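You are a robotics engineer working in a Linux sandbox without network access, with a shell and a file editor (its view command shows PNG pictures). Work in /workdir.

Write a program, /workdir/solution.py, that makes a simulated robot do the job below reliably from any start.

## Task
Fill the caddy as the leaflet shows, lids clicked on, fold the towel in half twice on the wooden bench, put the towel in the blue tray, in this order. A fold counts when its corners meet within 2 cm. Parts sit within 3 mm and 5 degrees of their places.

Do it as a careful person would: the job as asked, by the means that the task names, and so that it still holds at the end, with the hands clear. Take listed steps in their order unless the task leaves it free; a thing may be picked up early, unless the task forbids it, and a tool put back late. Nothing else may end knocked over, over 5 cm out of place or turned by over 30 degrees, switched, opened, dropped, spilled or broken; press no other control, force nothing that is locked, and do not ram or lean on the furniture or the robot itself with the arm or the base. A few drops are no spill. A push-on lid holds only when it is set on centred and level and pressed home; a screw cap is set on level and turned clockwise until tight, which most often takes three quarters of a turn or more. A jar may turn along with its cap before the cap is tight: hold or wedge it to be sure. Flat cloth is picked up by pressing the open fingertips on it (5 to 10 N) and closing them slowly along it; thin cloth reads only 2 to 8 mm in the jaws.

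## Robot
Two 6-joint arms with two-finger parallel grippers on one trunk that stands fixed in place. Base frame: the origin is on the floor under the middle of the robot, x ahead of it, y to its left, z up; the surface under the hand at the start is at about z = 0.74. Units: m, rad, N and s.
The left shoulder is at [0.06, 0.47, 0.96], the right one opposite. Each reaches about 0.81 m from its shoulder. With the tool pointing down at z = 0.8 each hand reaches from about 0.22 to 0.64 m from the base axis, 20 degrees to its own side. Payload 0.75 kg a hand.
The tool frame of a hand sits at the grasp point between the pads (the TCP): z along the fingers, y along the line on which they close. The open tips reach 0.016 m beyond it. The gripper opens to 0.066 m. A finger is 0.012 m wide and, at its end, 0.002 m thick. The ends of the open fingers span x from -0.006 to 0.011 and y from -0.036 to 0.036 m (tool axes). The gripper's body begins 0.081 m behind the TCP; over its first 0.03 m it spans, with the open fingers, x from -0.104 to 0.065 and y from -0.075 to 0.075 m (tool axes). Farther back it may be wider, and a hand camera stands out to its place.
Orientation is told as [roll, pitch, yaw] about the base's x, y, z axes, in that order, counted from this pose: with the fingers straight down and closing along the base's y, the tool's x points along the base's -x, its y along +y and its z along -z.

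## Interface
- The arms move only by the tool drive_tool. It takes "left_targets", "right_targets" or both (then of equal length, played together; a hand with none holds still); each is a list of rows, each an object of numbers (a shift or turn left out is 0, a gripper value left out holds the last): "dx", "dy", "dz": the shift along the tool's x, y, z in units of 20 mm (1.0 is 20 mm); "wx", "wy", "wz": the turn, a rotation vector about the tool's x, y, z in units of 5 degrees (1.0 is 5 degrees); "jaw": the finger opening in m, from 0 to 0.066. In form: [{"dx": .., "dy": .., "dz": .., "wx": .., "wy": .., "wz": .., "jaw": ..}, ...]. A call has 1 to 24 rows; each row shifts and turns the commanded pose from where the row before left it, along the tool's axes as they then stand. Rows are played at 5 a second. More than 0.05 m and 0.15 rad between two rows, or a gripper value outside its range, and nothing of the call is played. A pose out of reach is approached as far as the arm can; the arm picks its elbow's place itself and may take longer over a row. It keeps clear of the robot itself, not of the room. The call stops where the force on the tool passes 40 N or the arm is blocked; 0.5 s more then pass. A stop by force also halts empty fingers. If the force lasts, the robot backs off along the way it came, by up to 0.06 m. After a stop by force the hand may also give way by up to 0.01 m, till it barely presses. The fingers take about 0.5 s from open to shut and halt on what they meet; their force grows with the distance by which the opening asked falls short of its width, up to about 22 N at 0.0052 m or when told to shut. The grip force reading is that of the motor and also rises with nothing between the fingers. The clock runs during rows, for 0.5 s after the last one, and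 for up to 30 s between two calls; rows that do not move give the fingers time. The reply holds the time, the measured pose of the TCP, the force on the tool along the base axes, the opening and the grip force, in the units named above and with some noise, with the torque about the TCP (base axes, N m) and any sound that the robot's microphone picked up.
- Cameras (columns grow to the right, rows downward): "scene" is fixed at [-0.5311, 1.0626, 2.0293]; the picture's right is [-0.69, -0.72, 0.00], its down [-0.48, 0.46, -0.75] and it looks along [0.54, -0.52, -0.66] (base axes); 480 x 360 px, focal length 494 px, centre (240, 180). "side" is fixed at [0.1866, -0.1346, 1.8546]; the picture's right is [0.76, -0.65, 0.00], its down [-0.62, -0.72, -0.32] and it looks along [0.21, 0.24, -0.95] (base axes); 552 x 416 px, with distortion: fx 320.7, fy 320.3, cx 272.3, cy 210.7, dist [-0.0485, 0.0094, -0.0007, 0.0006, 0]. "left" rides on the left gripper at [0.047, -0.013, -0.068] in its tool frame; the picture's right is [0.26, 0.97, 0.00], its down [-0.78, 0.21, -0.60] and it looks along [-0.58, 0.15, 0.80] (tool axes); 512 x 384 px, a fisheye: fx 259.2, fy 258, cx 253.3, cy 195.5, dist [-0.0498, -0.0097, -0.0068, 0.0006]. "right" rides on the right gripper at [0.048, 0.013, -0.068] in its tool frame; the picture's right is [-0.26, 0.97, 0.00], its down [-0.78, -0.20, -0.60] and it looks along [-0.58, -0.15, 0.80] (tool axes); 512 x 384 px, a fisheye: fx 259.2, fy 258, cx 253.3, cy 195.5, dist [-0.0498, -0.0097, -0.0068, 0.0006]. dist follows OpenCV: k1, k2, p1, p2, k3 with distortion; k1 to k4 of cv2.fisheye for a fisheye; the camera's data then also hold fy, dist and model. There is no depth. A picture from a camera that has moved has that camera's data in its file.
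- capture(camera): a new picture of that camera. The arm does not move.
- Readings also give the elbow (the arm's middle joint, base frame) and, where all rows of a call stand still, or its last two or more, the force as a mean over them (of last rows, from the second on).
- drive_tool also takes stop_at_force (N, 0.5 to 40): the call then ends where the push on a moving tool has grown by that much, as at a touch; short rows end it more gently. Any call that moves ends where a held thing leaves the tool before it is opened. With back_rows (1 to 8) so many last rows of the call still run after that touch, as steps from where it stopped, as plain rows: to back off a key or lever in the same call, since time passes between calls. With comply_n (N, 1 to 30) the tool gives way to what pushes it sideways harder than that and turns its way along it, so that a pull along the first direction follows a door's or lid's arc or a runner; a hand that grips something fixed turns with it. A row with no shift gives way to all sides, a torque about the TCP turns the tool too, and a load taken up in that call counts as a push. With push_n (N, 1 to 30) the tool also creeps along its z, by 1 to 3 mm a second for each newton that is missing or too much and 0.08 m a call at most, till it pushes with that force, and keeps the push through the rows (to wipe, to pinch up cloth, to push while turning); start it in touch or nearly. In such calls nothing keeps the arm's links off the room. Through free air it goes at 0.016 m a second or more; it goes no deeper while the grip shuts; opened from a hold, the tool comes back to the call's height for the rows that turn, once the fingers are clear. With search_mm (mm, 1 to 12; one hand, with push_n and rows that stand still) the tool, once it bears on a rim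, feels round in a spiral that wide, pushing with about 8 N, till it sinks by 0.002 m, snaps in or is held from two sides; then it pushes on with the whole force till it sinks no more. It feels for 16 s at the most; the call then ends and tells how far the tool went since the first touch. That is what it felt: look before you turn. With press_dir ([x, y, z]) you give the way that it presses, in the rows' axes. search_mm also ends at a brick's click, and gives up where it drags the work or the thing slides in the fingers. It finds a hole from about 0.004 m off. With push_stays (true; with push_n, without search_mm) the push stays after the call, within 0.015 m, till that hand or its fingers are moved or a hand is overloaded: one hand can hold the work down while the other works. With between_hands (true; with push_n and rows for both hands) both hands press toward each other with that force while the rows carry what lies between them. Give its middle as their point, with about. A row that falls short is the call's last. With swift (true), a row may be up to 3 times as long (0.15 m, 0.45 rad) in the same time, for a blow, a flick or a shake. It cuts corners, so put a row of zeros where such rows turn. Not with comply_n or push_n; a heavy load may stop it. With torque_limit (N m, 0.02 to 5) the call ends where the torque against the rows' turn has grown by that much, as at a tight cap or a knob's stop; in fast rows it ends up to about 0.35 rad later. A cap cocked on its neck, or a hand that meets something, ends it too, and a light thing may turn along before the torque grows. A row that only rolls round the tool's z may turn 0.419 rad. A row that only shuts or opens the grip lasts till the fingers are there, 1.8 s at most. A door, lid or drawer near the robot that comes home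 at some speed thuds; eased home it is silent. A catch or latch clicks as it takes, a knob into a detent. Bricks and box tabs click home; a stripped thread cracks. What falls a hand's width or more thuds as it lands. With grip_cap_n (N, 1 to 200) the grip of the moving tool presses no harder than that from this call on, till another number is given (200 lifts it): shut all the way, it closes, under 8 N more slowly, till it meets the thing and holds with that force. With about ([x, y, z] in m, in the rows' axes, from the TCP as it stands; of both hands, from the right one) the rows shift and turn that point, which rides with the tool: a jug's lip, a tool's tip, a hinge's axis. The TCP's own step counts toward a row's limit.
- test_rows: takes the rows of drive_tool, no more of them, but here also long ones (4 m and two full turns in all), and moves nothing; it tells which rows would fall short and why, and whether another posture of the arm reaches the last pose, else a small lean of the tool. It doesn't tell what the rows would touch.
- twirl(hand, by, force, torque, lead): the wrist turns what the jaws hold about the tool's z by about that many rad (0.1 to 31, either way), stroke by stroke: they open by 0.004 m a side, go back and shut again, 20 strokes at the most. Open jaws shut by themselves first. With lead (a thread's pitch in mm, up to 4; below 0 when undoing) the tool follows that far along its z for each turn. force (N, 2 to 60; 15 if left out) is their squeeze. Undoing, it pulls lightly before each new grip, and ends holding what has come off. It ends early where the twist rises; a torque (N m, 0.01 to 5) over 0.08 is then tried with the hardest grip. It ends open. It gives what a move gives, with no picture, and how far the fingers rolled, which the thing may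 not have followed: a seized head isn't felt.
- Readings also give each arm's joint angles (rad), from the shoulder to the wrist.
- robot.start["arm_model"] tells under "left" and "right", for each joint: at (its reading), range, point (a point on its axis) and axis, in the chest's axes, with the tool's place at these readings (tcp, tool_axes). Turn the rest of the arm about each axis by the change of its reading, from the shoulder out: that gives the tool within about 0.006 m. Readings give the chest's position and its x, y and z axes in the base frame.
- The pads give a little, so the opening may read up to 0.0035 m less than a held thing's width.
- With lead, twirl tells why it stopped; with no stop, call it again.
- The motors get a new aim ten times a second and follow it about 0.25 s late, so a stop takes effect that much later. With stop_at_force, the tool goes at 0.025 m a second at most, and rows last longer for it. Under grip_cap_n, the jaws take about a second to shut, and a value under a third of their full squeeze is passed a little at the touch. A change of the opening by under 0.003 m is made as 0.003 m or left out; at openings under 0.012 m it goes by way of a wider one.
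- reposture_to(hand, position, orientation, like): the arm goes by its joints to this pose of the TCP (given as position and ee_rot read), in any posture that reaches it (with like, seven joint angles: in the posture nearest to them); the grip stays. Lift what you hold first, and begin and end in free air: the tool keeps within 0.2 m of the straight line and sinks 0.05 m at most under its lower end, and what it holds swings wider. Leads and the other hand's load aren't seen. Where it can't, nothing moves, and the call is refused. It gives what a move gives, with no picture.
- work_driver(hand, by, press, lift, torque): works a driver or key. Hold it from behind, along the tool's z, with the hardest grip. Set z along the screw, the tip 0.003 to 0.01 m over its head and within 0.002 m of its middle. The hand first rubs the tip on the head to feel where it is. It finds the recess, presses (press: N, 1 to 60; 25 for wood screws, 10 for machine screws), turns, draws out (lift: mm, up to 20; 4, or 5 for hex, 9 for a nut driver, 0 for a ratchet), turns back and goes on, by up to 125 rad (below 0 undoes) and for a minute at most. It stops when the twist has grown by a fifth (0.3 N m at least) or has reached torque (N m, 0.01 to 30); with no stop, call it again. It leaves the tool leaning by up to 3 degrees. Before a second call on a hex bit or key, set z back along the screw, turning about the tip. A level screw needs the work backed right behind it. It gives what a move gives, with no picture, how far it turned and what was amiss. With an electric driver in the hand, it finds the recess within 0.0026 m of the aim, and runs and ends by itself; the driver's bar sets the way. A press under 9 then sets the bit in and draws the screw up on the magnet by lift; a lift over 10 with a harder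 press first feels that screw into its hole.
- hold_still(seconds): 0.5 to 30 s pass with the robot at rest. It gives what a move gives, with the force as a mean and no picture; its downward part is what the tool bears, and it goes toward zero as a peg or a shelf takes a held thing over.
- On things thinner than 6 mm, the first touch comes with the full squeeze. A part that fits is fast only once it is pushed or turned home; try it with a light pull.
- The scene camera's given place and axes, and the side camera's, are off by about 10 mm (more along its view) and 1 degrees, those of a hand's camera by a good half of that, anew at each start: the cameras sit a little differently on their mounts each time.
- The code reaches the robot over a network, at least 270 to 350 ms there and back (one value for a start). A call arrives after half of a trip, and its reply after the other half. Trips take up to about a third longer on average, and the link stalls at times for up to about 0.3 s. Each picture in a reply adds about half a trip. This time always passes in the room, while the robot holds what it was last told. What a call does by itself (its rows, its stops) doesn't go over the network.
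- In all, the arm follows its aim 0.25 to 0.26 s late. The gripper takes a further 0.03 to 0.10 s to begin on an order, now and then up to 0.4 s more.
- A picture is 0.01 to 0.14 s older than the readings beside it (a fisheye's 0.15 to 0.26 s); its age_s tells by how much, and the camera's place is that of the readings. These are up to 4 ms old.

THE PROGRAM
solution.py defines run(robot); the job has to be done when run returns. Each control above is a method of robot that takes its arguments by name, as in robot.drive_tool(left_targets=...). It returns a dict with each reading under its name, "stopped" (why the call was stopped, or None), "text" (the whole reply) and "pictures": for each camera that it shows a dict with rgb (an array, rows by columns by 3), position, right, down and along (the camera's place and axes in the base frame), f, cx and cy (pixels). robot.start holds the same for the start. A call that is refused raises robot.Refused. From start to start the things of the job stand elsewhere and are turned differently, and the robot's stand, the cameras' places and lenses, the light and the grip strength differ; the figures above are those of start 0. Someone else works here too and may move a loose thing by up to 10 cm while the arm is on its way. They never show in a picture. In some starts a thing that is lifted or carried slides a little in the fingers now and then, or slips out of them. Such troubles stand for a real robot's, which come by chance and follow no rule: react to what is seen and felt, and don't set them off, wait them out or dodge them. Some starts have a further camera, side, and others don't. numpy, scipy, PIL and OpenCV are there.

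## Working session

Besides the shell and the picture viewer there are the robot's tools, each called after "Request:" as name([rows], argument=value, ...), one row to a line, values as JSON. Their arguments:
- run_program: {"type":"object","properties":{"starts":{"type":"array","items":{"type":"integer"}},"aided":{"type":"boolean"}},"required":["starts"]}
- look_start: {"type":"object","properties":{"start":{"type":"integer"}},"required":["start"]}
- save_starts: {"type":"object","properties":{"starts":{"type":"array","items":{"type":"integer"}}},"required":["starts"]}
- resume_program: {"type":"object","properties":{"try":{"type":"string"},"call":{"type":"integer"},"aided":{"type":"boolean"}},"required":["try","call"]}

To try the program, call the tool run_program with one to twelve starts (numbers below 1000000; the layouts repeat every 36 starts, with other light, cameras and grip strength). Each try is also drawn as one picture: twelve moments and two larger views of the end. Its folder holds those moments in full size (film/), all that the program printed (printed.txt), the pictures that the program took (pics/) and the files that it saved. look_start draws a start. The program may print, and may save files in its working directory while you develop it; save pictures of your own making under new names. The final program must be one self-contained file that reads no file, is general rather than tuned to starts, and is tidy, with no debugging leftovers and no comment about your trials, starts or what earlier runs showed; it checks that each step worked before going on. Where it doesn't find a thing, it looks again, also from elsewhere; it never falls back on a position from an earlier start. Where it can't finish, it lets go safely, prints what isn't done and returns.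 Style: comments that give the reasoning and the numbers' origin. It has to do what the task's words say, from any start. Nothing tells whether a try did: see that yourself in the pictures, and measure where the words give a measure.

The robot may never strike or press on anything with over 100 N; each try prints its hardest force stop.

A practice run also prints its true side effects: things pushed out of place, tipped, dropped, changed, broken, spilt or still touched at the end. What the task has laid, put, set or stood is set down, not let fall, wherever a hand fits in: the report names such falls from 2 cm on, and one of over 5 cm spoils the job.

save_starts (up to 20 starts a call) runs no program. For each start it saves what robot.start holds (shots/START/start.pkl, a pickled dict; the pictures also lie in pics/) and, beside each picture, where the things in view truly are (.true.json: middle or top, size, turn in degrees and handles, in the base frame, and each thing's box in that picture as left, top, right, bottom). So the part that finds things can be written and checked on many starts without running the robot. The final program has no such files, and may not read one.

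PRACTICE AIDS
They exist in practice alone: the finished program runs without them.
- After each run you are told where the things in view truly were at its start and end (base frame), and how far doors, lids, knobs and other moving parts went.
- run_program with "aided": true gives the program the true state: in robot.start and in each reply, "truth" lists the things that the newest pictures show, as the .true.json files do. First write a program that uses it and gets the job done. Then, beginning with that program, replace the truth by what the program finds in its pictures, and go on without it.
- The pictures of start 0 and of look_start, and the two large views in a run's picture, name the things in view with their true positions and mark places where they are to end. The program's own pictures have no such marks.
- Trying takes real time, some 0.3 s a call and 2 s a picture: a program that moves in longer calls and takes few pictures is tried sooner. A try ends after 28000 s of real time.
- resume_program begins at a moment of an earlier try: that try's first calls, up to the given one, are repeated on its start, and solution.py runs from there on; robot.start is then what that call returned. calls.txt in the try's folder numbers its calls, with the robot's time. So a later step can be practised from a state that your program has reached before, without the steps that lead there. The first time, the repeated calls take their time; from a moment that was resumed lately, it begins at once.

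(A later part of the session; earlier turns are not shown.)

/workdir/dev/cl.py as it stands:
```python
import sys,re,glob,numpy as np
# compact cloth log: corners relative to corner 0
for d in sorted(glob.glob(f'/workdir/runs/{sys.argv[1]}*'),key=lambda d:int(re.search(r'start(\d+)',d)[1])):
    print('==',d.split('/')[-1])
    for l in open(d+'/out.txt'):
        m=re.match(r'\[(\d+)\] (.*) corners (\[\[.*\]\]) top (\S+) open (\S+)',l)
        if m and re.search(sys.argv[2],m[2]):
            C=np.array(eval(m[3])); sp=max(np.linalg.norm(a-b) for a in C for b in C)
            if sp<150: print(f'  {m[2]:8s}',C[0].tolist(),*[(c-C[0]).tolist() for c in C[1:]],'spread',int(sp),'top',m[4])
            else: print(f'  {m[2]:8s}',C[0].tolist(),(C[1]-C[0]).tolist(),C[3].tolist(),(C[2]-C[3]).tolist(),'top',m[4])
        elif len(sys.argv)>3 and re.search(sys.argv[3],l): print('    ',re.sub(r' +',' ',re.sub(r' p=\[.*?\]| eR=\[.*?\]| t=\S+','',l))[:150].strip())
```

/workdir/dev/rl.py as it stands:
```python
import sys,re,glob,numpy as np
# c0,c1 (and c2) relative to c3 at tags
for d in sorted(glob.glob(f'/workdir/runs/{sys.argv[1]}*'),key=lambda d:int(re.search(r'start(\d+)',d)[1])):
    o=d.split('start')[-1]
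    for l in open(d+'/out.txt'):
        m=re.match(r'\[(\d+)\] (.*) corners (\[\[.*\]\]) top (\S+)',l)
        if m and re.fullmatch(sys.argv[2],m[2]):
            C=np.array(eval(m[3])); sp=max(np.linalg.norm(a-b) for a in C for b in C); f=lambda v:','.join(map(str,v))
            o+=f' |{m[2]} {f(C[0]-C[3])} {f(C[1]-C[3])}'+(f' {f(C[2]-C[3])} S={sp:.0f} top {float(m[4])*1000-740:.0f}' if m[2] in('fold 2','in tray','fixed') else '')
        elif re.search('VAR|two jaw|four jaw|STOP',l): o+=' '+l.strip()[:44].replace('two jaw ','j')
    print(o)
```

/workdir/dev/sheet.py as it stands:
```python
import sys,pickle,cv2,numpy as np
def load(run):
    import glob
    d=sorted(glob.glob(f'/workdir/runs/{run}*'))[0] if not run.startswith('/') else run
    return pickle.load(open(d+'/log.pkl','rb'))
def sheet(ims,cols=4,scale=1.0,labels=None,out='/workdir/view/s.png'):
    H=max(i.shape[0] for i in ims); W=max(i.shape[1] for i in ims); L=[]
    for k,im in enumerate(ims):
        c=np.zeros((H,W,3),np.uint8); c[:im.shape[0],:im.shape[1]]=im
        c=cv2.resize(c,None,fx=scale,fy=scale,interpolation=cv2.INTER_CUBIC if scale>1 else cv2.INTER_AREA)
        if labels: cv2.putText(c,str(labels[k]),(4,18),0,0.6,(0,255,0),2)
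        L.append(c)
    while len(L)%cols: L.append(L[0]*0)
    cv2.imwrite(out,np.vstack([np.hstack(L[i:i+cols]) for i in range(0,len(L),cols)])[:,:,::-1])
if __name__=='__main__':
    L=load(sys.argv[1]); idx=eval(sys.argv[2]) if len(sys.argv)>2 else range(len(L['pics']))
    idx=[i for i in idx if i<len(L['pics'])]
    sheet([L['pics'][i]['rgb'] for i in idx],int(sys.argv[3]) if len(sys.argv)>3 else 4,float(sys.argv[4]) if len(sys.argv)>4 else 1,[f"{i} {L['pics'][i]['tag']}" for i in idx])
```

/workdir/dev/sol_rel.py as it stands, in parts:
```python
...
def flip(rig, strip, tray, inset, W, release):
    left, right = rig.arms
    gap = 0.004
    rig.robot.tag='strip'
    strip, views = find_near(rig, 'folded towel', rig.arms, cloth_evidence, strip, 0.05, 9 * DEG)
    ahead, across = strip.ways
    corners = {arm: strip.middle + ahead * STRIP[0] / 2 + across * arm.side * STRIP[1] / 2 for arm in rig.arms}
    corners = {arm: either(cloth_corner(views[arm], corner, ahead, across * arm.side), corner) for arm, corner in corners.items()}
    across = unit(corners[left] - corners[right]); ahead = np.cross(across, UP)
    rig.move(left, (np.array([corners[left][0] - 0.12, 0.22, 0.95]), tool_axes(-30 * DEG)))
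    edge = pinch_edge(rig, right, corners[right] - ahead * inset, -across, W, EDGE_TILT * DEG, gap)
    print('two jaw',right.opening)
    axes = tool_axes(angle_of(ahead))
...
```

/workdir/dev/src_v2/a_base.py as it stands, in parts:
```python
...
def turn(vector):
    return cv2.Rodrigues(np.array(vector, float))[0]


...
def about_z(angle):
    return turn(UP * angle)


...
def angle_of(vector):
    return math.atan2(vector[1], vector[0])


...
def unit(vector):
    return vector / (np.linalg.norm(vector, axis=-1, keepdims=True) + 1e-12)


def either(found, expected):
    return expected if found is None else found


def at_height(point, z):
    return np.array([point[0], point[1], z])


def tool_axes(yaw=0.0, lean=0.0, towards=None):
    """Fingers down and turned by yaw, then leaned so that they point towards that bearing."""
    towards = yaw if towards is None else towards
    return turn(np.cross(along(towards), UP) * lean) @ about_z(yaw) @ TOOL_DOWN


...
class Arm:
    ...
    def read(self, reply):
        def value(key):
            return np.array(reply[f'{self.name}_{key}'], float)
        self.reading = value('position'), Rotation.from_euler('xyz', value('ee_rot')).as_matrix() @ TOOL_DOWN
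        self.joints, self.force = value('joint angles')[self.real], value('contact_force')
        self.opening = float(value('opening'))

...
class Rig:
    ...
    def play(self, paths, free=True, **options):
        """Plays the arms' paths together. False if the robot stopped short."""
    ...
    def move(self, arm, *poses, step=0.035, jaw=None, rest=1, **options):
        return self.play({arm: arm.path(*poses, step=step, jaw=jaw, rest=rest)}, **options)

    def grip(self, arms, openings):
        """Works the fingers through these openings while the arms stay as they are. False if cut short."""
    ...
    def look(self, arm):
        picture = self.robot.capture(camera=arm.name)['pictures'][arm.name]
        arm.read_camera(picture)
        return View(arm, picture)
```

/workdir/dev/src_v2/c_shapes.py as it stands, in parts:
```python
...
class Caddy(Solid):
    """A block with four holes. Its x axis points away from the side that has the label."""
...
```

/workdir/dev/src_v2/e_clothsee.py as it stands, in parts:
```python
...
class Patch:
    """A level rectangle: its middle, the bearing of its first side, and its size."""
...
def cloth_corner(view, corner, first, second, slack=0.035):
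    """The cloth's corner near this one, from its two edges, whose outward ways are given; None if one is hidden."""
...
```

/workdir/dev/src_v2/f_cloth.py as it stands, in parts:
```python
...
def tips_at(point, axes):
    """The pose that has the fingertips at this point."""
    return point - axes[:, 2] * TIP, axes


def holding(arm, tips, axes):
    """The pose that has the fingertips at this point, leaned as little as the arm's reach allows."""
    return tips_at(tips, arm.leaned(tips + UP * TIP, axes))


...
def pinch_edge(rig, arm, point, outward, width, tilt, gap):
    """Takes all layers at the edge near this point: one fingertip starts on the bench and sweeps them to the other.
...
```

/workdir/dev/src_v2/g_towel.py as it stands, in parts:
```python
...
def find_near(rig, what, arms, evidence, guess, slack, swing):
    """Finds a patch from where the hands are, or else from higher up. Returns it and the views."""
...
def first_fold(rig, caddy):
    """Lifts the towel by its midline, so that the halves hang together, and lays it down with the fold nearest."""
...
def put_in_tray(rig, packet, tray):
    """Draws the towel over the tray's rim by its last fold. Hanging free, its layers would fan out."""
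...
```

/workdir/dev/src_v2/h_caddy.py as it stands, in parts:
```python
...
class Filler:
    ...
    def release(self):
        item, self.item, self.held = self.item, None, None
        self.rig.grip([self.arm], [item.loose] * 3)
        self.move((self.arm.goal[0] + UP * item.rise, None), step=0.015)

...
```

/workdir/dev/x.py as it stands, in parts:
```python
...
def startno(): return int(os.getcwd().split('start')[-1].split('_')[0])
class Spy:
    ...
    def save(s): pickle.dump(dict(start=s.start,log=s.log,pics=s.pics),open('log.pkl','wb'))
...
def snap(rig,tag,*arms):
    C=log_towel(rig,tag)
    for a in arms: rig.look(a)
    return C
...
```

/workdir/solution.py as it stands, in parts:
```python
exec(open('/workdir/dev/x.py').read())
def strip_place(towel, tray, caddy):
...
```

```bash
cd /workdir; for d in runs/048_*; do echo $d; grep -h -E "RES|STOP|no end" $d/out.txt; done
```

```text
runs/048_start102
RES right off -2 F 8 bal 2.4 z -2.3 jaw 7.9 shear0 4 held [8, 5] after [-1, -3]
RES left off -2 F 16 bal 1.9 z 0.1 jaw 2.9 shear0 -4 held [2, 10] after [2, 0]
RES right off 0.6 F 8 bal 2.5 z -2.3 jaw 2.9 shear0 4 held [11, 10] after [-4, -5]
RES left off -0.7 F 16 bal 2.2 z 0.0 jaw 2.9 shear0 -4 held [12, 14] after [2, -2]
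runs/048_start103
RES right off -0.7 F 8 bal 2.5 z -0.8 jaw 5.9 shear0 5 held [16, 11] after [3, 0]
RES left off -0.7 F 16 bal 1.5 z 0.0 jaw 3.7 shear0 -5 held [9, 14] after [-2, -3]
RES right off -2 F 16 bal 1.8 z -0.7 jaw 3.7 shear0 4 held [10, 11] after [1, 1]
RES left off 0.6 F 16 bal 1.2 z 0.0 jaw 4.4 shear0 -7 held [16, 15] after [-4, -5]
runs/048_start104
RES right off 0.6 F 8 bal 1.9 z -0.4 jaw 4.8 shear0 4 held [14, 8] after [1, -1]
RES left off 0.6 F 16 bal 2.5 z 0.9 jaw 2.8 shear0 -4 held [7, 7] after [-3, -4]
RES right off -0.7 F 16 bal 1.7 z -0.3 jaw 3.0 shear0 3 held [18, 16] after [0, -3]
RES left off -2 F 8 bal 2.2 z 0.9 jaw 2.8 shear0 -5 held [9, 17] after [0, -1]
runs/048_start105
RES right off -2 F 16 bal 1.8 z 1.4 jaw 5.3 shear0 5 held [16, 9] after [0, -2]
RES left off -2 F 8 bal 3.0 z -1.2 jaw 3.2 shear0 -6 held [10, 10] after [0, -2]
RES right off 0.6 F 16 bal 1.7 z 1.6 jaw 3.0 shear0 4 held [12, 10] after [-6, -7]
RES left off -0.7 F 8 bal 2.7 z -1.4 jaw 3.0 shear0 -4 held [14, 13] after [5, -2]
runs/048_start106
RES right off -0.7 F 16 bal 1.6 z 0.7 jaw 5.0 shear0 5 held [19, 13] after [4, 2]
RES left off -0.7 F 8 bal 1.3 z 2.4 jaw 4.0 shear0 -4 held [12, 19] after [1, 2]
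RES right off -2 F 8 bal 1.7 z 0.4 jaw 3.6 shear0 3 held [17, 17] after [-4, -4]
RES left off 0.6 F 8 bal 1.2 z 2.6 jaw 4.0 shear0 -4 held [15, 19] after [2, 0]
runs/048_start107
RES right off 0.6 F 16 bal 0.5 z 0.7 jaw 4.1 shear0 5 held [17, 11] after [3, 2]
RES left off 0.6 F 8 bal 2.4 z -0.4 jaw 4.7 shear0 -5 held [11, 20] after [-4, -1]
RES right off -0.7 F 8 bal 0.6 z 0.8 jaw 3.1 shear0 5 held [25, 15] after [16, 2]
RES left off -2 F 16 bal 2.1 z -0.2 jaw 3.2 shear0 -3 held [19, 24] after [3, -3]
```

```bash
cd /workdir; cat > dev/sol_flip.py <<'EOF'
exec(open('/workdir/dev/x.py').read())
def put_back(rig,arm,held,outward,axes,W):
    def tips(p,z): return tips_at(at_height(p,z),axes)
    rig.move(arm,tips(held,0.752),step=0.01)
    rig.play({arm:[(*tips(held+outward*w/2,0.752),w) for w in (0.01,0.025,0.04,W,W)]})
    rig.move(arm,tips(held+outward*0.03,0.80),step=0.015,rest=0)
def flip(rig, strip, tray, inset, W, gap, release):
    left, right = rig.arms
    rig.robot.tag='strip'
    strip, views = find_near(rig, 'folded towel', rig.arms, cloth_evidence, strip, 0.05, 9 * DEG)
    ahead, across = strip.ways
    corners = {arm: strip.middle + ahead * STRIP[0] / 2 + across * arm.side * STRIP[1] / 2 for arm in rig.arms}
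    corners = {arm: either(cloth_corner(views[arm], corner, ahead, across * arm.side), corner) for arm, corner in corners.items()}
    across = unit(corners[left] - corners[right]); ahead = np.cross(across, UP)
    rig.move(left, (np.array([corners[left][0] - 0.12, 0.22, 0.95]), tool_axes(-30 * DEG)))
    for k in range(3):
        edge = pinch_edge(rig, right, corners[right] - ahead * inset, -across, W, EDGE_TILT * DEG, gap)
        print('two jaw',right.opening)
        held = edge + across * (W - gap)
        if right.opening<0.0065 or k==2: break
        put_back(rig,right,held,-across,right.goal[1],W); inset-=0.005
    axes = tool_axes(angle_of(ahead))
    def tips(point, z, lean=0): return holding(right, at_height(point, z), turn(np.cross(across,UP)*lean*DEG)@axes)
    drawn = max(0.0, corners[left][1] - (tray.middle[1] + TRAY[1] / 2 + PACKET[1] + 0.04))
    snap(rig,'held',right)
    rig.move(right, (at_height(held - across * 0.04, 0.80), axes), (at_height(held - across * (drawn - 0.12), 0.985), axes), step=0.012, rest=2)
    snap(rig,'up')
    corner = corners[left] - across * drawn
    rig.move(left, holding(left, at_height(corner - ahead * 0.10 + across * 0.05, 0.90), tool_axes(-30 * DEG)), rest=2)
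    rig.robot.tag='static'
    corner = either(cloth_corner(rig.look(left), corner, ahead, across, 0.06), corner)
    rig.move(left, (np.array([0.33, 0.30, 0.98]), tool_axes(-30 * DEG)))
    offset = ahead * (inset - 0.004) + across * (min(W-gap,0.057) - 0.001)
    rig.move(right, tips(corner - offset - across * 0.20, 0.95), tips(corner - offset - across * 0.12, 0.90), step=0.012, rest=2)
    corner = either(cloth_corner(rig.look(right), corner, ahead, across, 0.02), corner)
    end = corner - offset
    release(rig,tips,end,corner,ahead,across)
    packet = Patch(corner - across * PACKET[1] / 2 - ahead * PACKET[0] / 2, angle_of(ahead), PACKET)
    rig.move(right, (right.goal[0] + UP * 0.06, None), tips(packet.middle - ahead * 0.04, 0.93), jaw=0.03, rest=0)
    rig.move(right, right.goal, jaw=OPEN, rest=2)
    snap(rig,'fold 2',right)
    return packet
def old(rig,tips,end,corner,ahead,across):
    left,right=rig.arms
    rig.move(right, tips(end - across * 0.04, 0.82), tips(end, 0.758), step=0.012, rest=2); snap(rig,'r1',right)
    rig.grip([right], [0.01, 0.02, 0.03, 0.03]); snap(rig,'r2',right)
    rig.move(right, tips(end + across * 0.01, 0.754), tips(end + across * 0.065, 0.754), step=0.01, rest=0)
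def run(robot):
    global PACKET_PINCH,PACKET_TILT
    sp=Spy(robot); rig=Rig(sp); n=startno()
    t=[t for t in robot.start['truth'] if 'caddy' in t['name']]
    caddy=Caddy(at_height(t[0]['centre'],.74),about_z((t[0]['yaw']+90)*DEG)) if t else Caddy([0.35,0.4,.74])
    inset=[0.060,0.074][n%2]; print('VAR',inset)
    PACKET_PINCH,PACKET_TILT=0.038,-3
    try:
        strip,tray=first_fold(rig,caddy); packet=flip(rig,strip,tray,inset,0.066,0.005,old); put_in_tray(rig,packet,tray)
    except Trouble as e: print('STOP',e)
    finally: sp.save()
EOF
cp dev/sol_flip.py solution.py
```

```text
(no output)
```

Request:
run_program(starts=[108,109,110,111,112,113,114,115], aided=true)

```text
start 108: the program ran to its end; ended at 154 s after 86 calls; force stops 0; side effects: none; picture: runs/049_start108/film.png
truly, at the start (base frame, m): topping caddy middle [0.378, 0.372, 0.755], turned -93.0 degrees; syrup bottle middle [0.579, 0.334, 0.799], turned -173.0 degrees; oil bottle middle [0.546, 0.628, 0.799], turned -78.0 degrees; sugar shaker middle [0.42, 0.554, 0.772], turned -99.0 degrees; cocoa shaker middle [0.645, 0.557, 0.772], turned 7.0 degrees; bottle lid middle [0.398, 0.484, 0.757], turned -155.0 degrees; bottle lid middle [0.355, 0.554, 0.757], turned 43.0 degrees; shaker lid middle [0.754, 0.345, 0.747], turned -170.0 degrees; shaker lid middle [0.609, 0.406, 0.747], turned -11.0 degrees; towel middle [0.452, 0.054, 0.741], its own corners [[0.286, -0.179, 0.741], [0.604, -0.183, 0.741], [0.611, 0.279, 0.741], [0.294, 0.282, 0.743]], 100% lying open; wooden bench top [0.56, 0.05, 0.74], turned -90.0 degrees; blue tray top [0.415, -0.315, 0.745], turned -90.0 degrees; blue tray middle [0.415, -0.315, 0.755], turned -90.0 degrees; topping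 set leaflet middle [0.769, 0.044, 0.873], turned -84.0 degrees
truly, at the end (base frame, m): topping caddy middle [0.378, 0.372, 0.755], turned -93.0 degrees; syrup bottle middle [0.579, 0.334, 0.799], turned -173.0 degrees; oil bottle middle [0.546, 0.628, 0.799], turned -78.0 degrees; sugar shaker middle [0.42, 0.554, 0.772], turned -99.0 degrees; cocoa shaker middle [0.645, 0.557, 0.772], turned 7.0 degrees; bottle lid middle [0.398, 0.484, 0.757], turned -155.0 degrees; bottle lid middle [0.355, 0.554, 0.757], turned 43.0 degrees; shaker lid middle [0.754, 0.345, 0.747], turned -170.0 degrees; shaker lid middle [0.609, 0.406, 0.747], turned -11.0 degrees; towel middle [0.409, -0.32, 0.753], its own corners [[0.491, -0.239, 0.751], [0.487, -0.212, 0.76], [0.485, -0.217, 0.748], [0.482, -0.218, 0.746]], 24% lying open; wooden bench top [0.56, 0.05, 0.74], turned -90.0 degrees; blue tray top [0.415, -0.315, 0.745], turned -90.0 degrees; blue tray middle [0.415, -0.315, 0.755], turned -90.0 degrees

start 109: the program ran to its end; ended at 145 s after 86 calls; force stops 0; side effects: none; picture: runs/049_start109/film.png
truly, at the start (base frame, m): topping caddy middle [0.336, 0.405, 0.755], turned -89.0 degrees; syrup bottle middle [0.757, 0.385, 0.799], turned -43.0 degrees; oil bottle middle [0.587, 0.401, 0.799], turned 126.0 degrees; sugar shaker middle [0.555, 0.505, 0.772], turned 92.0 degrees; cocoa shaker middle [0.484, 0.4, 0.772], turned -149.0 degrees; bottle lid middle [0.525, 0.315, 0.757], turned 18.0 degrees; bottle lid middle [0.649, 0.578, 0.757], turned 133.0 degrees; shaker lid middle [0.278, 0.556, 0.747], turned -27.0 degrees; shaker lid middle [0.446, 0.489, 0.747], turned 150.0 degrees; towel middle [0.452, 0.054, 0.741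], its own corners [[0.286, -0.179, 0.741], [0.604, -0.183, 0.741], [0.611, 0.279, 0.741], [0.294, 0.282, 0.743]], 100% lying open; wooden bench top [0.56, 0.05, 0.74], turned -90.0 degrees; blue tray top [0.415, -0.315, 0.745], turned -90.0 degrees; blue tray middle [0.415, -0.315, 0.755], turned -90.0 degrees
truly, at the end (base frame, m): topping caddy middle [0.336, 0.405, 0.755], turned -89.0 degrees; syrup bottle middle [0.757, 0.385, 0.799], turned -43.0 degrees; oil bottle middle [0.587, 0.401, 0.799], turned 126.0 degrees; sugar shaker middle [0.555, 0.505, 0.772], turned 92.0 degrees; cocoa shaker middle [0.484, 0.4, 0.772], turned -149.0 degrees; bottle lid middle [0.525, 0.315, 0.757], turned 18.0 degrees; bottle lid middle [0.649, 0.578, 0.757], turned 133.0 degrees; shaker lid middle [0.278, 0.556, 0.747], turned -27.0 degrees; shaker lid middle [0.446, 0.489, 0.747], turned 150.0 degrees; towel middle [0.381, -0.324, 0.753], its own corners [[0.454, -0.227, 0.751], [0.458, -0.212, 0.752], [0.453, -0.216, 0.748], [0.449, -0.216, 0.746]], 25% lying open; wooden bench top [0.56, 0.05, 0.74], turned -90.0 degrees; blue tray top [0.415, -0.315, 0.745], turned -90.0 degrees; blue tray middle [0.415, -0.315, 0.755], turned -90.0 degrees

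start 110: the program ran to its end; ended at 156 s after 86 calls; force stops 0; side effects: none; picture: runs/049_start110/film.png
truly, at the start (base frame, m): topping caddy middle [0.423, 0.366, 0.755], turned -88.0 degrees; syrup bottle middle [0.606, 0.498, 0.799], turned -50.0 degrees; oil bottle middle [0.54, 0.392, 0.799], turned 175.0 degrees; sugar shaker middle [0.693, 0.428, 0.772], turned 12.0 degrees; cocoa shaker middle [0.63, 0.382, 0.772], turned 100.0 degrees; bottle lid middle [0.324, 0.53, 0.757], turned -134.0 degrees; bottle lid middle [0.424, 0.567, 0.757], turned 80.0 degrees; shaker lid middle [0.526, 0.541, 0.747], turned 5.0 degrees; shaker lid middle [0.57, 0.312, 0.747], turned -76.0 degrees; towel middle [0.452, 0.054, 0.741], its own corners [[0.286, -0.179, 0.741], [0.604, -0.183, 0.741], [0.611, 0.279, 0.741], [0.294, 0.282, 0.743]], 100% lying open; wooden bench top [0.56, 0.05, 0.74], turned -90.0 degrees; blue tray top [0.415, -0.315, 0.745], turned -90.0 degrees; blue tray middle [0.415, -0.315, 0.755], turned -90.0 degrees; topping set leaflet middle [0.761, 0.103, 0.873], turned -96.0 degrees
truly, at the end (base frame, m): topping caddy middle [0.423, 0.366, 0.755], turned -88.0 degrees; syrup bottle middle [0.606, 0.498, 0.799], turned -50.0 degrees; oil bottle middle [0.54, 0.392, 0.799], turned 175.0 degrees; sugar shaker middle [0.693, 0.428, 0.772], turned 12.0 degrees; cocoa shaker middle [0.63, 0.382, 0.772], turned 100.0 degrees; bottle lid middle [0.324, 0.53, 0.757], turned -134.0 degrees; bottle lid middle [0.424, 0.567, 0.757], turned 80.0 degrees; shaker lid middle [0.526, 0.541, 0.747], turned 5.0 degrees; shaker lid middle [0.57, 0.312, 0.747], turned -76.0 degrees; towel middle [0.381, -0.323, 0.753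], its own corners [[0.436, -0.228, 0.756], [0.443, -0.212, 0.75], [0.443, -0.212, 0.747], [0.441, -0.212, 0.746]], 25% lying open; wooden bench top [0.56, 0.05, 0.74], turned -90.0 degrees; blue tray top [0.415, -0.315, 0.745], turned -90.0 degrees; blue tray middle [0.415, -0.315, 0.755], turned -90.0 degrees

start 111: the program ran to its end; ended at 148 s after 86 calls; force stops 0; side effects: none; picture: runs/049_start111/film.png
truly, at the start (base frame, m): topping caddy middle [0.272, 0.323, 0.755], turned -91.0 degrees; syrup bottle middle [0.478, 0.332, 0.799], turned 111.0 degrees; oil bottle middle [0.569, 0.428, 0.799], turned 66.0 degrees; sugar shaker middle [0.389, 0.399, 0.772], turned 84.0 degrees; cocoa shaker middle [0.486, 0.532, 0.772], turned -131.0 degrees; bottle lid middle [0.453, 0.456, 0.757], turned 95.0 degrees; bottle lid middle [0.381, 0.471, 0.757], turned 12.0 degrees; shaker lid middle [0.383, 0.283, 0.747], turned -26.0 degrees; shaker lid middle [0.645, 0.349, 0.747], turned -134.0 degrees; towel middle [0.402, 0.004, 0.741], its own corners [[0.236, -0.229, 0.741], [0.554, -0.233, 0.741], [0.561, 0.229, 0.741], [0.244, 0.232, 0.743]], 100% lying open; wooden bench top [0.51, 0.0, 0.74], turned -90.0 degrees; blue tray top [0.365, -0.365, 0.745], turned -90.0 degrees; topping set leaflet middle [0.728, 0.064, 0.873], turned -96.0 degrees; blue tray middle [0.365, -0.365, 0.755], turned -90.0 degrees
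truly, at the end (base frame, m): topping caddy middle [0.272, 0.323, 0.755], turned -91.0 degrees; syrup bottle middle [0.478, 0.332, 0.799], turned 111.0 degrees; oil bottle middle [0.569, 0.428, 0.799], turned 66.0 degrees; sugar shaker middle [0.389, 0.399, 0.772], turned 84.0 degrees; cocoa shaker middle [0.486, 0.532, 0.772], turned -131.0 degrees; bottle lid middle [0.453, 0.456, 0.757], turned 95.0 degrees; bottle lid middle [0.381, 0.471, 0.757], turned 12.0 degrees; shaker lid middle [0.383, 0.283, 0.747], turned -26.0 degrees; shaker lid middle [0.645, 0.349, 0.747], turned -134.0 degrees; towel middle [0.354, -0.378, 0.754], its own corners [[0.423, -0.289, 0.755], [0.419, -0.263, 0.751], [0.425, -0.267, 0.748], [0.423, -0.265, 0.746]], 24% lying open; wooden bench top [0.51, 0.0, 0.74], turned -90.0 degrees; blue tray top [0.365, -0.365, 0.745], turned -90.0 degrees; blue tray middle [0.365, -0.365, 0.755], turned -90.0 degrees

start 112: the program ran to its end; ended at 158 s after 86 calls; force stops 0; side effects: none; picture: runs/049_start112/film.png
truly, at the start (base frame, m): topping caddy middle [0.308, 0.408, 0.755], turned -85.0 degrees; syrup bottle middle [0.538, 0.469, 0.799], turned 88.0 degrees; oil bottle middle [0.344, 0.547, 0.799], turned 67.0 degrees; sugar shaker middle [0.419, 0.569, 0.772], turned -48.0 degrees; cocoa shaker middle [0.753, 0.49, 0.772], turned -7.0 degrees; bottle lid middle [0.438, 0.406, 0.757], turned -171.0 degrees; bottle lid middle [0.62, 0.515, 0.757], turned -66.0 degrees; shaker lid middle [0.526, 0.317, 0.747], turned -124.0 degrees; shaker lid middle [0.595, 0.349, 0.747], turned 77.0 degrees; towel middle [0.41, 0.055, 0.741], its own corners [[0.234, -0.171, 0.741], [0.551, -0.188, 0.741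], [0.579, 0.273, 0.741], [0.262, 0.29, 0.743]], 100% lying open; wooden bench top [0.56, 0.05, 0.74], turned -90.0 degrees; blue tray top [0.415, -0.315, 0.745], turned -90.0 degrees; blue tray middle [0.415, -0.315, 0.755], turned -90.0 degrees
truly, at the end (base frame, m): topping caddy middle [0.308, 0.408, 0.755], turned -85.0 degrees; syrup bottle middle [0.538, 0.469, 0.799], turned 88.0 degrees; oil bottle middle [0.344, 0.547, 0.799], turned 67.0 degrees; sugar shaker middle [0.419, 0.569, 0.772], turned -48.0 degrees; cocoa shaker middle [0.753, 0.49, 0.772], turned -7.0 degrees; bottle lid middle [0.438, 0.406, 0.757], turned -171.0 degrees; bottle lid middle [0.62, 0.515, 0.757], turned -66.0 degrees; shaker lid middle [0.526, 0.317, 0.747], turned -124.0 degrees; shaker lid middle [0.595, 0.349, 0.747], turned 77.0 degrees; towel middle [0.377, -0.331, 0.754], its own corners [[0.445, -0.229, 0.752], [0.442, -0.213, 0.75], [0.442, -0.22, 0.748], [0.442, -0.225, 0.746]], 24% lying open; wooden bench top [0.56, 0.05, 0.74], turned -90.0 degrees; blue tray top [0.415, -0.315, 0.745], turned -90.0 degrees; blue tray middle [0.415, -0.315, 0.755], turned -90.0 degrees

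start 113: the program ran to its end; ended at 148 s after 86 calls; force stops 0; side effects: none; picture: runs/049_start113/film.png
truly, at the start (base frame, m): topping caddy middle [0.326, 0.36, 0.755], turned -92.0 degrees; syrup bottle middle [0.797, 0.372, 0.799], turned -175.0 degrees; oil bottle middle [0.639, 0.44, 0.799], turned 38.0 degrees; sugar shaker middle [0.671, 0.339, 0.772], turned 57.0 degrees; cocoa shaker middle [0.341, 0.502, 0.772], turned 148.0 degrees; bottle lid middle [0.447, 0.574, 0.757], turned -73.0 degrees; bottle lid middle [0.656, 0.53, 0.757], turned 168.0 degrees; shaker lid middle [0.504, 0.312, 0.747], turned 3.0 degrees; shaker lid middle [0.553, 0.389, 0.747], turned 26.0 degrees; towel middle [0.402, 0.053, 0.741], its own corners [[0.232, -0.177, 0.741], [0.55, -0.186, 0.741], [0.565, 0.275, 0.741], [0.248, 0.284, 0.743]], 100% lying open; wooden bench top [0.56, 0.05, 0.74], turned -90.0 degrees; blue tray top [0.415, -0.315, 0.745], turned -90.0 degrees; blue tray middle [0.415, -0.315, 0.755], turned -90.0 degrees
truly, at the end (base frame, m): topping caddy middle [0.326, 0.36, 0.755], turned -92.0 degrees; syrup bottle middle [0.797, 0.372, 0.799], turned -175.0 degrees; oil bottle middle [0.639, 0.44, 0.799], turned 38.0 degrees; sugar shaker middle [0.671, 0.339, 0.772], turned 57.0 degrees; cocoa shaker middle [0.341, 0.502, 0.772], turned 148.0 degrees; bottle lid middle [0.447, 0.574, 0.757], turned -73.0 degrees; bottle lid middle [0.656, 0.53, 0.757], turned 168.0 degrees; shaker lid middle [0.504, 0.312, 0.747], turned 3.0 degrees; shaker lid middle [0.553, 0.389, 0.747], turned 26.0 degrees; towel middle [0.385, -0.321, 0.752], its own corners [[0.463, -0.235, 0.751], [0.455, -0.212, 0.763], [0.453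, -0.212, 0.754], [0.452, -0.212, 0.746]], 25% lying open; wooden bench top [0.56, 0.05, 0.74], turned -90.0 degrees; blue tray top [0.415, -0.315, 0.745], turned -90.0 degrees; blue tray middle [0.415, -0.315, 0.755], turned -90.0 degrees

start 114: the program ran to its end; ended at 163 s after 86 calls; force stops 0; side effects: none; picture: runs/049_start114/film.png
truly, at the start (base frame, m): topping caddy middle [0.337, 0.37, 0.755], turned -92.0 degrees; syrup bottle middle [0.439, 0.573, 0.799], turned 39.0 degrees; oil bottle middle [0.773, 0.398, 0.799], turned -78.0 degrees; sugar shaker middle [0.636, 0.378, 0.772], turned 166.0 degrees; cocoa shaker middle [0.462, 0.465, 0.772], turned -72.0 degrees; bottle lid middle [0.442, 0.341, 0.757], turned 148.0 degrees; bottle lid middle [0.468, 0.402, 0.757], turned -90.0 degrees; shaker lid middle [0.526, 0.35, 0.747], turned -95.0 degrees; shaker lid middle [0.64, 0.475, 0.747], turned -62.0 degrees; towel middle [0.452, 0.054, 0.741], its own corners [[0.286, -0.179, 0.741], [0.604, -0.183, 0.741], [0.611, 0.279, 0.741], [0.294, 0.282, 0.743]], 100% lying open; wooden bench top [0.56, 0.05, 0.74], turned -90.0 degrees; blue tray top [0.415, -0.315, 0.745], turned -90.0 degrees; blue tray middle [0.415, -0.315, 0.755], turned -90.0 degrees
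truly, at the end (base frame, m): topping caddy middle [0.337, 0.37, 0.755], turned -92.0 degrees; syrup bottle middle [0.439, 0.573, 0.799], turned 39.0 degrees; oil bottle middle [0.773, 0.398, 0.799], turned -78.0 degrees; sugar shaker middle [0.636, 0.378, 0.772], turned 166.0 degrees; cocoa shaker middle [0.462, 0.465, 0.772], turned -72.0 degrees; bottle lid middle [0.442, 0.341, 0.757], turned 148.0 degrees; bottle lid middle [0.468, 0.402, 0.757], turned -90.0 degrees; shaker lid middle [0.526, 0.35, 0.747], turned -95.0 degrees; shaker lid middle [0.64, 0.475, 0.747], turned -62.0 degrees; towel middle [0.375, -0.325, 0.753], its own corners [[0.441, -0.212, 0.757], [0.444, -0.212, 0.757], [0.441, -0.225, 0.747], [0.439, -0.225, 0.746]], 24% lying open; wooden bench top [0.56, 0.05, 0.74], turned -90.0 degrees; blue tray top [0.415, -0.315, 0.745], turned -90.0 degrees; blue tray middle [0.415, -0.315, 0.755], turned -90.0 degrees

start 115: the program ran to its end; ended at 144 s after 86 calls; force stops 0; side effects: none; picture: runs/049_start115/film.png
truly, at the start (base frame, m): topping caddy middle [0.368, 0.35, 0.755], turned -89.0 degrees; syrup bottle middle [0.695, 0.237, 0.799], turned 51.0 degrees; oil bottle middle [0.442, 0.468, 0.799], turned 106.0 degrees; sugar shaker middle [0.619, 0.446, 0.772], turned 172.0 degrees; cocoa shaker middle [0.533, 0.55, 0.772], turned -130.0 degrees; bottle lid middle [0.517, 0.3, 0.757], turned 62.0 degrees; bottle lid middle [0.556, 0.364, 0.757], turned 12.0 degrees; shaker lid middle [0.601, 0.284, 0.747], turned -30.0 degrees; shaker lid middle [0.609, 0.561, 0.747], turned 74.0 degrees; towel middle [0.532, -0.008, 0.741], its own corners [[0.365, -0.24, 0.741], [0.682, -0.246, 0.741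], [0.692, 0.216, 0.741], [0.375, 0.221, 0.743]], 100% lying open; wooden bench top [0.61, 0.0, 0.74], turned -90.0 degrees; blue tray top [0.465, -0.365, 0.745], turned -90.0 degrees
truly, at the end (base frame, m): topping caddy middle [0.368, 0.35, 0.755], turned -89.0 degrees; syrup bottle middle [0.695, 0.237, 0.799], turned 51.0 degrees; oil bottle middle [0.442, 0.468, 0.799], turned 106.0 degrees; sugar shaker middle [0.619, 0.446, 0.772], turned 172.0 degrees; cocoa shaker middle [0.533, 0.55, 0.772], turned -130.0 degrees; bottle lid middle [0.517, 0.3, 0.757], turned 62.0 degrees; bottle lid middle [0.556, 0.364, 0.757], turned 12.0 degrees; shaker lid middle [0.601, 0.284, 0.747], turned -30.0 degrees; shaker lid middle [0.609, 0.561, 0.747], turned 74.0 degrees; towel middle [0.424, -0.375, 0.752], its own corners [[0.486, -0.287, 0.752], [0.487, -0.262, 0.75], [0.49, -0.262, 0.748], [0.49, -0.262, 0.746]], 25% lying open; wooden bench top [0.61, 0.0, 0.74], turned -90.0 degrees; blue tray top [0.465, -0.365, 0.745], turned -90.0 degrees; blue tray middle [0.465, -0.365, 0.755], turned -90.0 degrees
```

```bash
cd /workdir; python dev/rl.py 049 "r\d|fold 2|in tray"; python dev/cl.py 049 "fold 1" | grep -v ==
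```

```text
108 VAR 0.06 j0.0031 |r1 3,-64,26 2,-79,25 |r2 7,-33,20 20,-48,24 |fold 2 6,-14,5 6,14,4 4,2,2 S=28 top 35 four jaw 0.0019 trail 0.20000000000000007 |in tray 9,-21,5 5,6,14 3,1,2 S=29 top 46
109 VAR 0.074 j0.003 |r1 -21,-87,30 -9,-75,22 |r2 -13,-83,33 2,-68,25 |fold 2 -2,-2,9 5,11,10 4,4,2 S=16 top 50 four jaw 0.0035 trail 0.201 |in tray 5,-11,5 9,4,6 4,0,2 S=16 top 51
110 VAR 0.06 j0.0027 |r1 -10,-75,22 -17,-85,13 |r2 1,-38,13 14,-53,15 |fold 2 -7,-2,6 1,12,4 1,4,2 S=16 top 50 four jaw 0.003 trail 0.20000000000000007 |in tray -5,-16,10 2,0,4 2,0,1 S=20 top 51
111 VAR 0.074 j0.0036 |r1 -28,-89,6 -18,-81,14 |r2 -11,-71,7 -6,-69,7 |fold 2 -5,-8,9 0,13,4 2,5,1 S=22 top 45 four jaw 0.0042 trail 0.19500000000000006 |in tray 0,-24,9 -4,2,5 2,-2,2 S=27 top 62
112 VAR 0.06 j0.0035 |r1 -18,-60,18 1,-59,28 |r2 -10,-57,12 9,-46,20 |fold 2 -14,8,5 0,13,4 0,6,1 S=17 top 28 four jaw 0.0029 trail 0.19400000000000006 |in tray 3,-4,6 0,12,4 0,5,2 S=16 top 56
113 VAR 0.074 j0.003 |r1 -11,-75,11 -18,-85,18 |r2 -2,-61,19 -7,-79,18 |fold 2 4,-28,10 5,11,6 2,5,2 S=39 top 43 four jaw 0.0023 trail 0.19900000000000007 |in tray 11,-23,5 3,0,17 1,0,8 S=27 top 51
114 VAR 0.06 j0.0033 |r1 -12,-69,23 -2,-72,23 |r2 -1,-63,9 5,-67,6 |fold 2 -4,26,15 5,31,0 2,4,1 S=31 top 48 four jaw 0.0027 trail 0.19800000000000006 |in tray 2,13,11 5,13,11 2,0,1 S=18 top 48
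115 VAR 0.074 j0.0031 |r1 -23,-70,17 -17,-79,12 |r2 -12,-53,21 -6,-72,14 |fold 2 -7,-26,18 4,13,4 1,5,2 S=43 top 47 four jaw 0.0036 trail 0.1960000000000001 |in tray -4,-25,6 -3,0,4 0,0,2 S=26 top 60
  fold 1   [453, -186, 741] [6, 3, 1] [451, 273, 741] [2, 4, 2] top 0.766
  fold 1   [446, -181, 741] [9, 3, 0] [464, 279, 741] [3, 5, 2] top 0.756
  fold 1   [453, -188, 741] [6, 5, 0] [463, 272, 741] [0, 6, 1] top 0.756
  fold 1   [430, -239, 742] [8, 6, -1] [454, 223, 741] [1, 5, 1] top 0.757
  fold 1   [447, -184, 741] [10, 5, 0] [465, 277, 741] [-1, 5, 1] top 0.756
  fold 1   [443, -187, 741] [6, 5, 0] [463, 273, 741] [1, 6, 1] top 0.757
  fold 1   [441, -181, 741] [10, 5, 0] [462, 279, 741] [1, 5, 1] top 0.756
  fold 1   [484, -230, 741] [9, 5, 0] [511, 229, 741] [0, 6, 1] top 0.757
```

```bash
cd /workdir/dev; cat > hv.py <<'EOF'
import sys,re,glob
from sheet import *
ims=[];lab=[]
for run in sys.argv[1].split():
    P=load(run)['pics']; n=0
    for i,p in enumerate(P):
        if p['tag']==sys.argv[2] and p['cam']=='right' and n<1:
            n+=1; x0,y0,x1,y1=map(int,sys.argv[3].split())
            ims.append(np.clip(255*(cv2.resize(p['rgb'][y0:y1,x0:x1],None,fx=1.8,fy=1.8,interpolation=cv2.INTER_CUBIC)/255)**0.7,0,255).astype(np.uint8)); lab.append(f"{run.split('start')[-1]} j{p['reading']['right_opening']*1000:.1f}")
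sheet(ims,int(sys.argv[4]),1.0,lab); print(len(ims))
EOF
python hv.py "049_start108 049_start109 049_start112 049_start113 049_start115 040_start48 040_start52 040_start54 040_start58 039_start43 039_start45 039_start46" held "130 50 330 330" 6
```

```text
12
```

View /workdir/view/s.png

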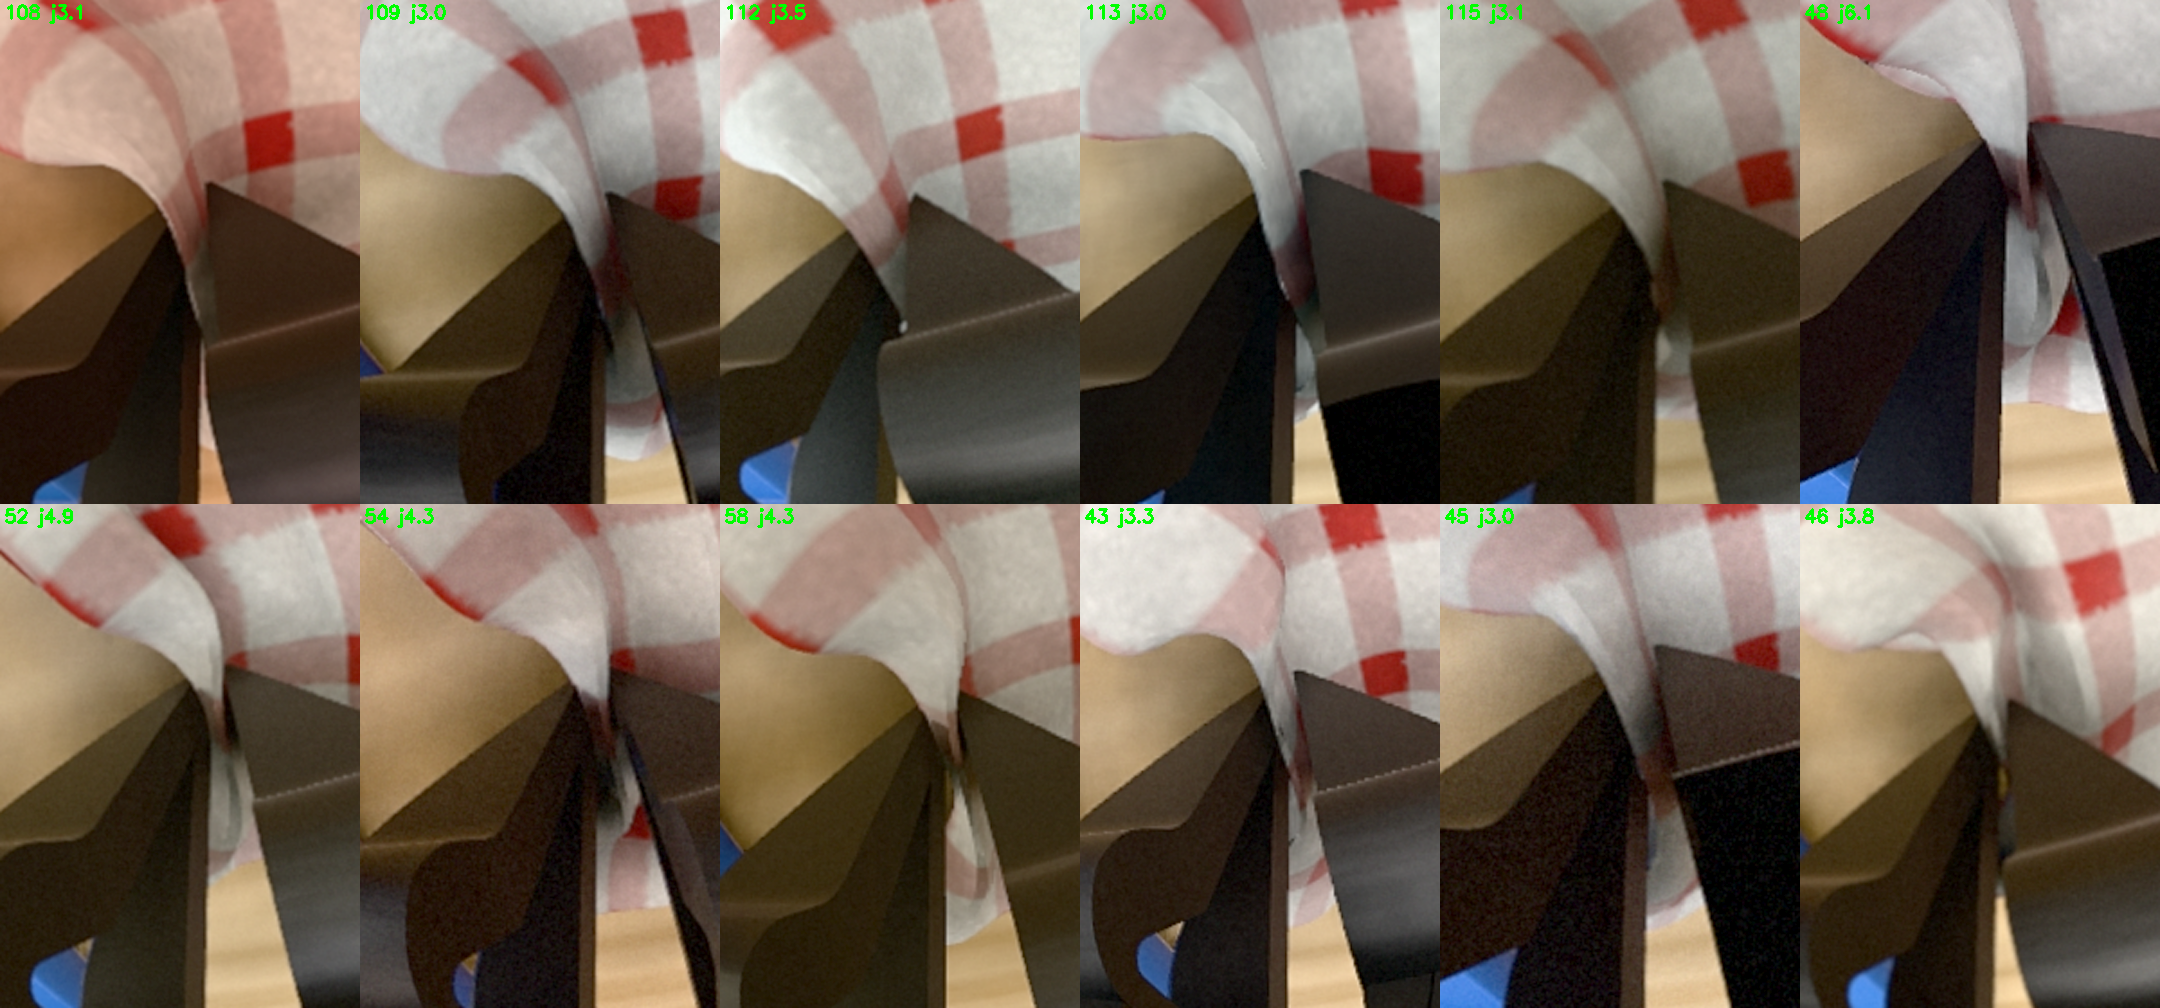

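```bash
cd /workdir; sed -i "s/inset=\[0.060,0.074\]\[n%2\]; print('VAR',inset)/inset=0.066; W=[0.041,0.048][n%2]; print('VAR',inset,W)/; s/flip(rig,strip,tray,inset,0.066,0.005,old)/flip(rig,strip,tray,inset,W,0.004,old)/" dev/sol_flip.py; cp dev/sol_flip.py solution.py
```

```text
(no output)
```

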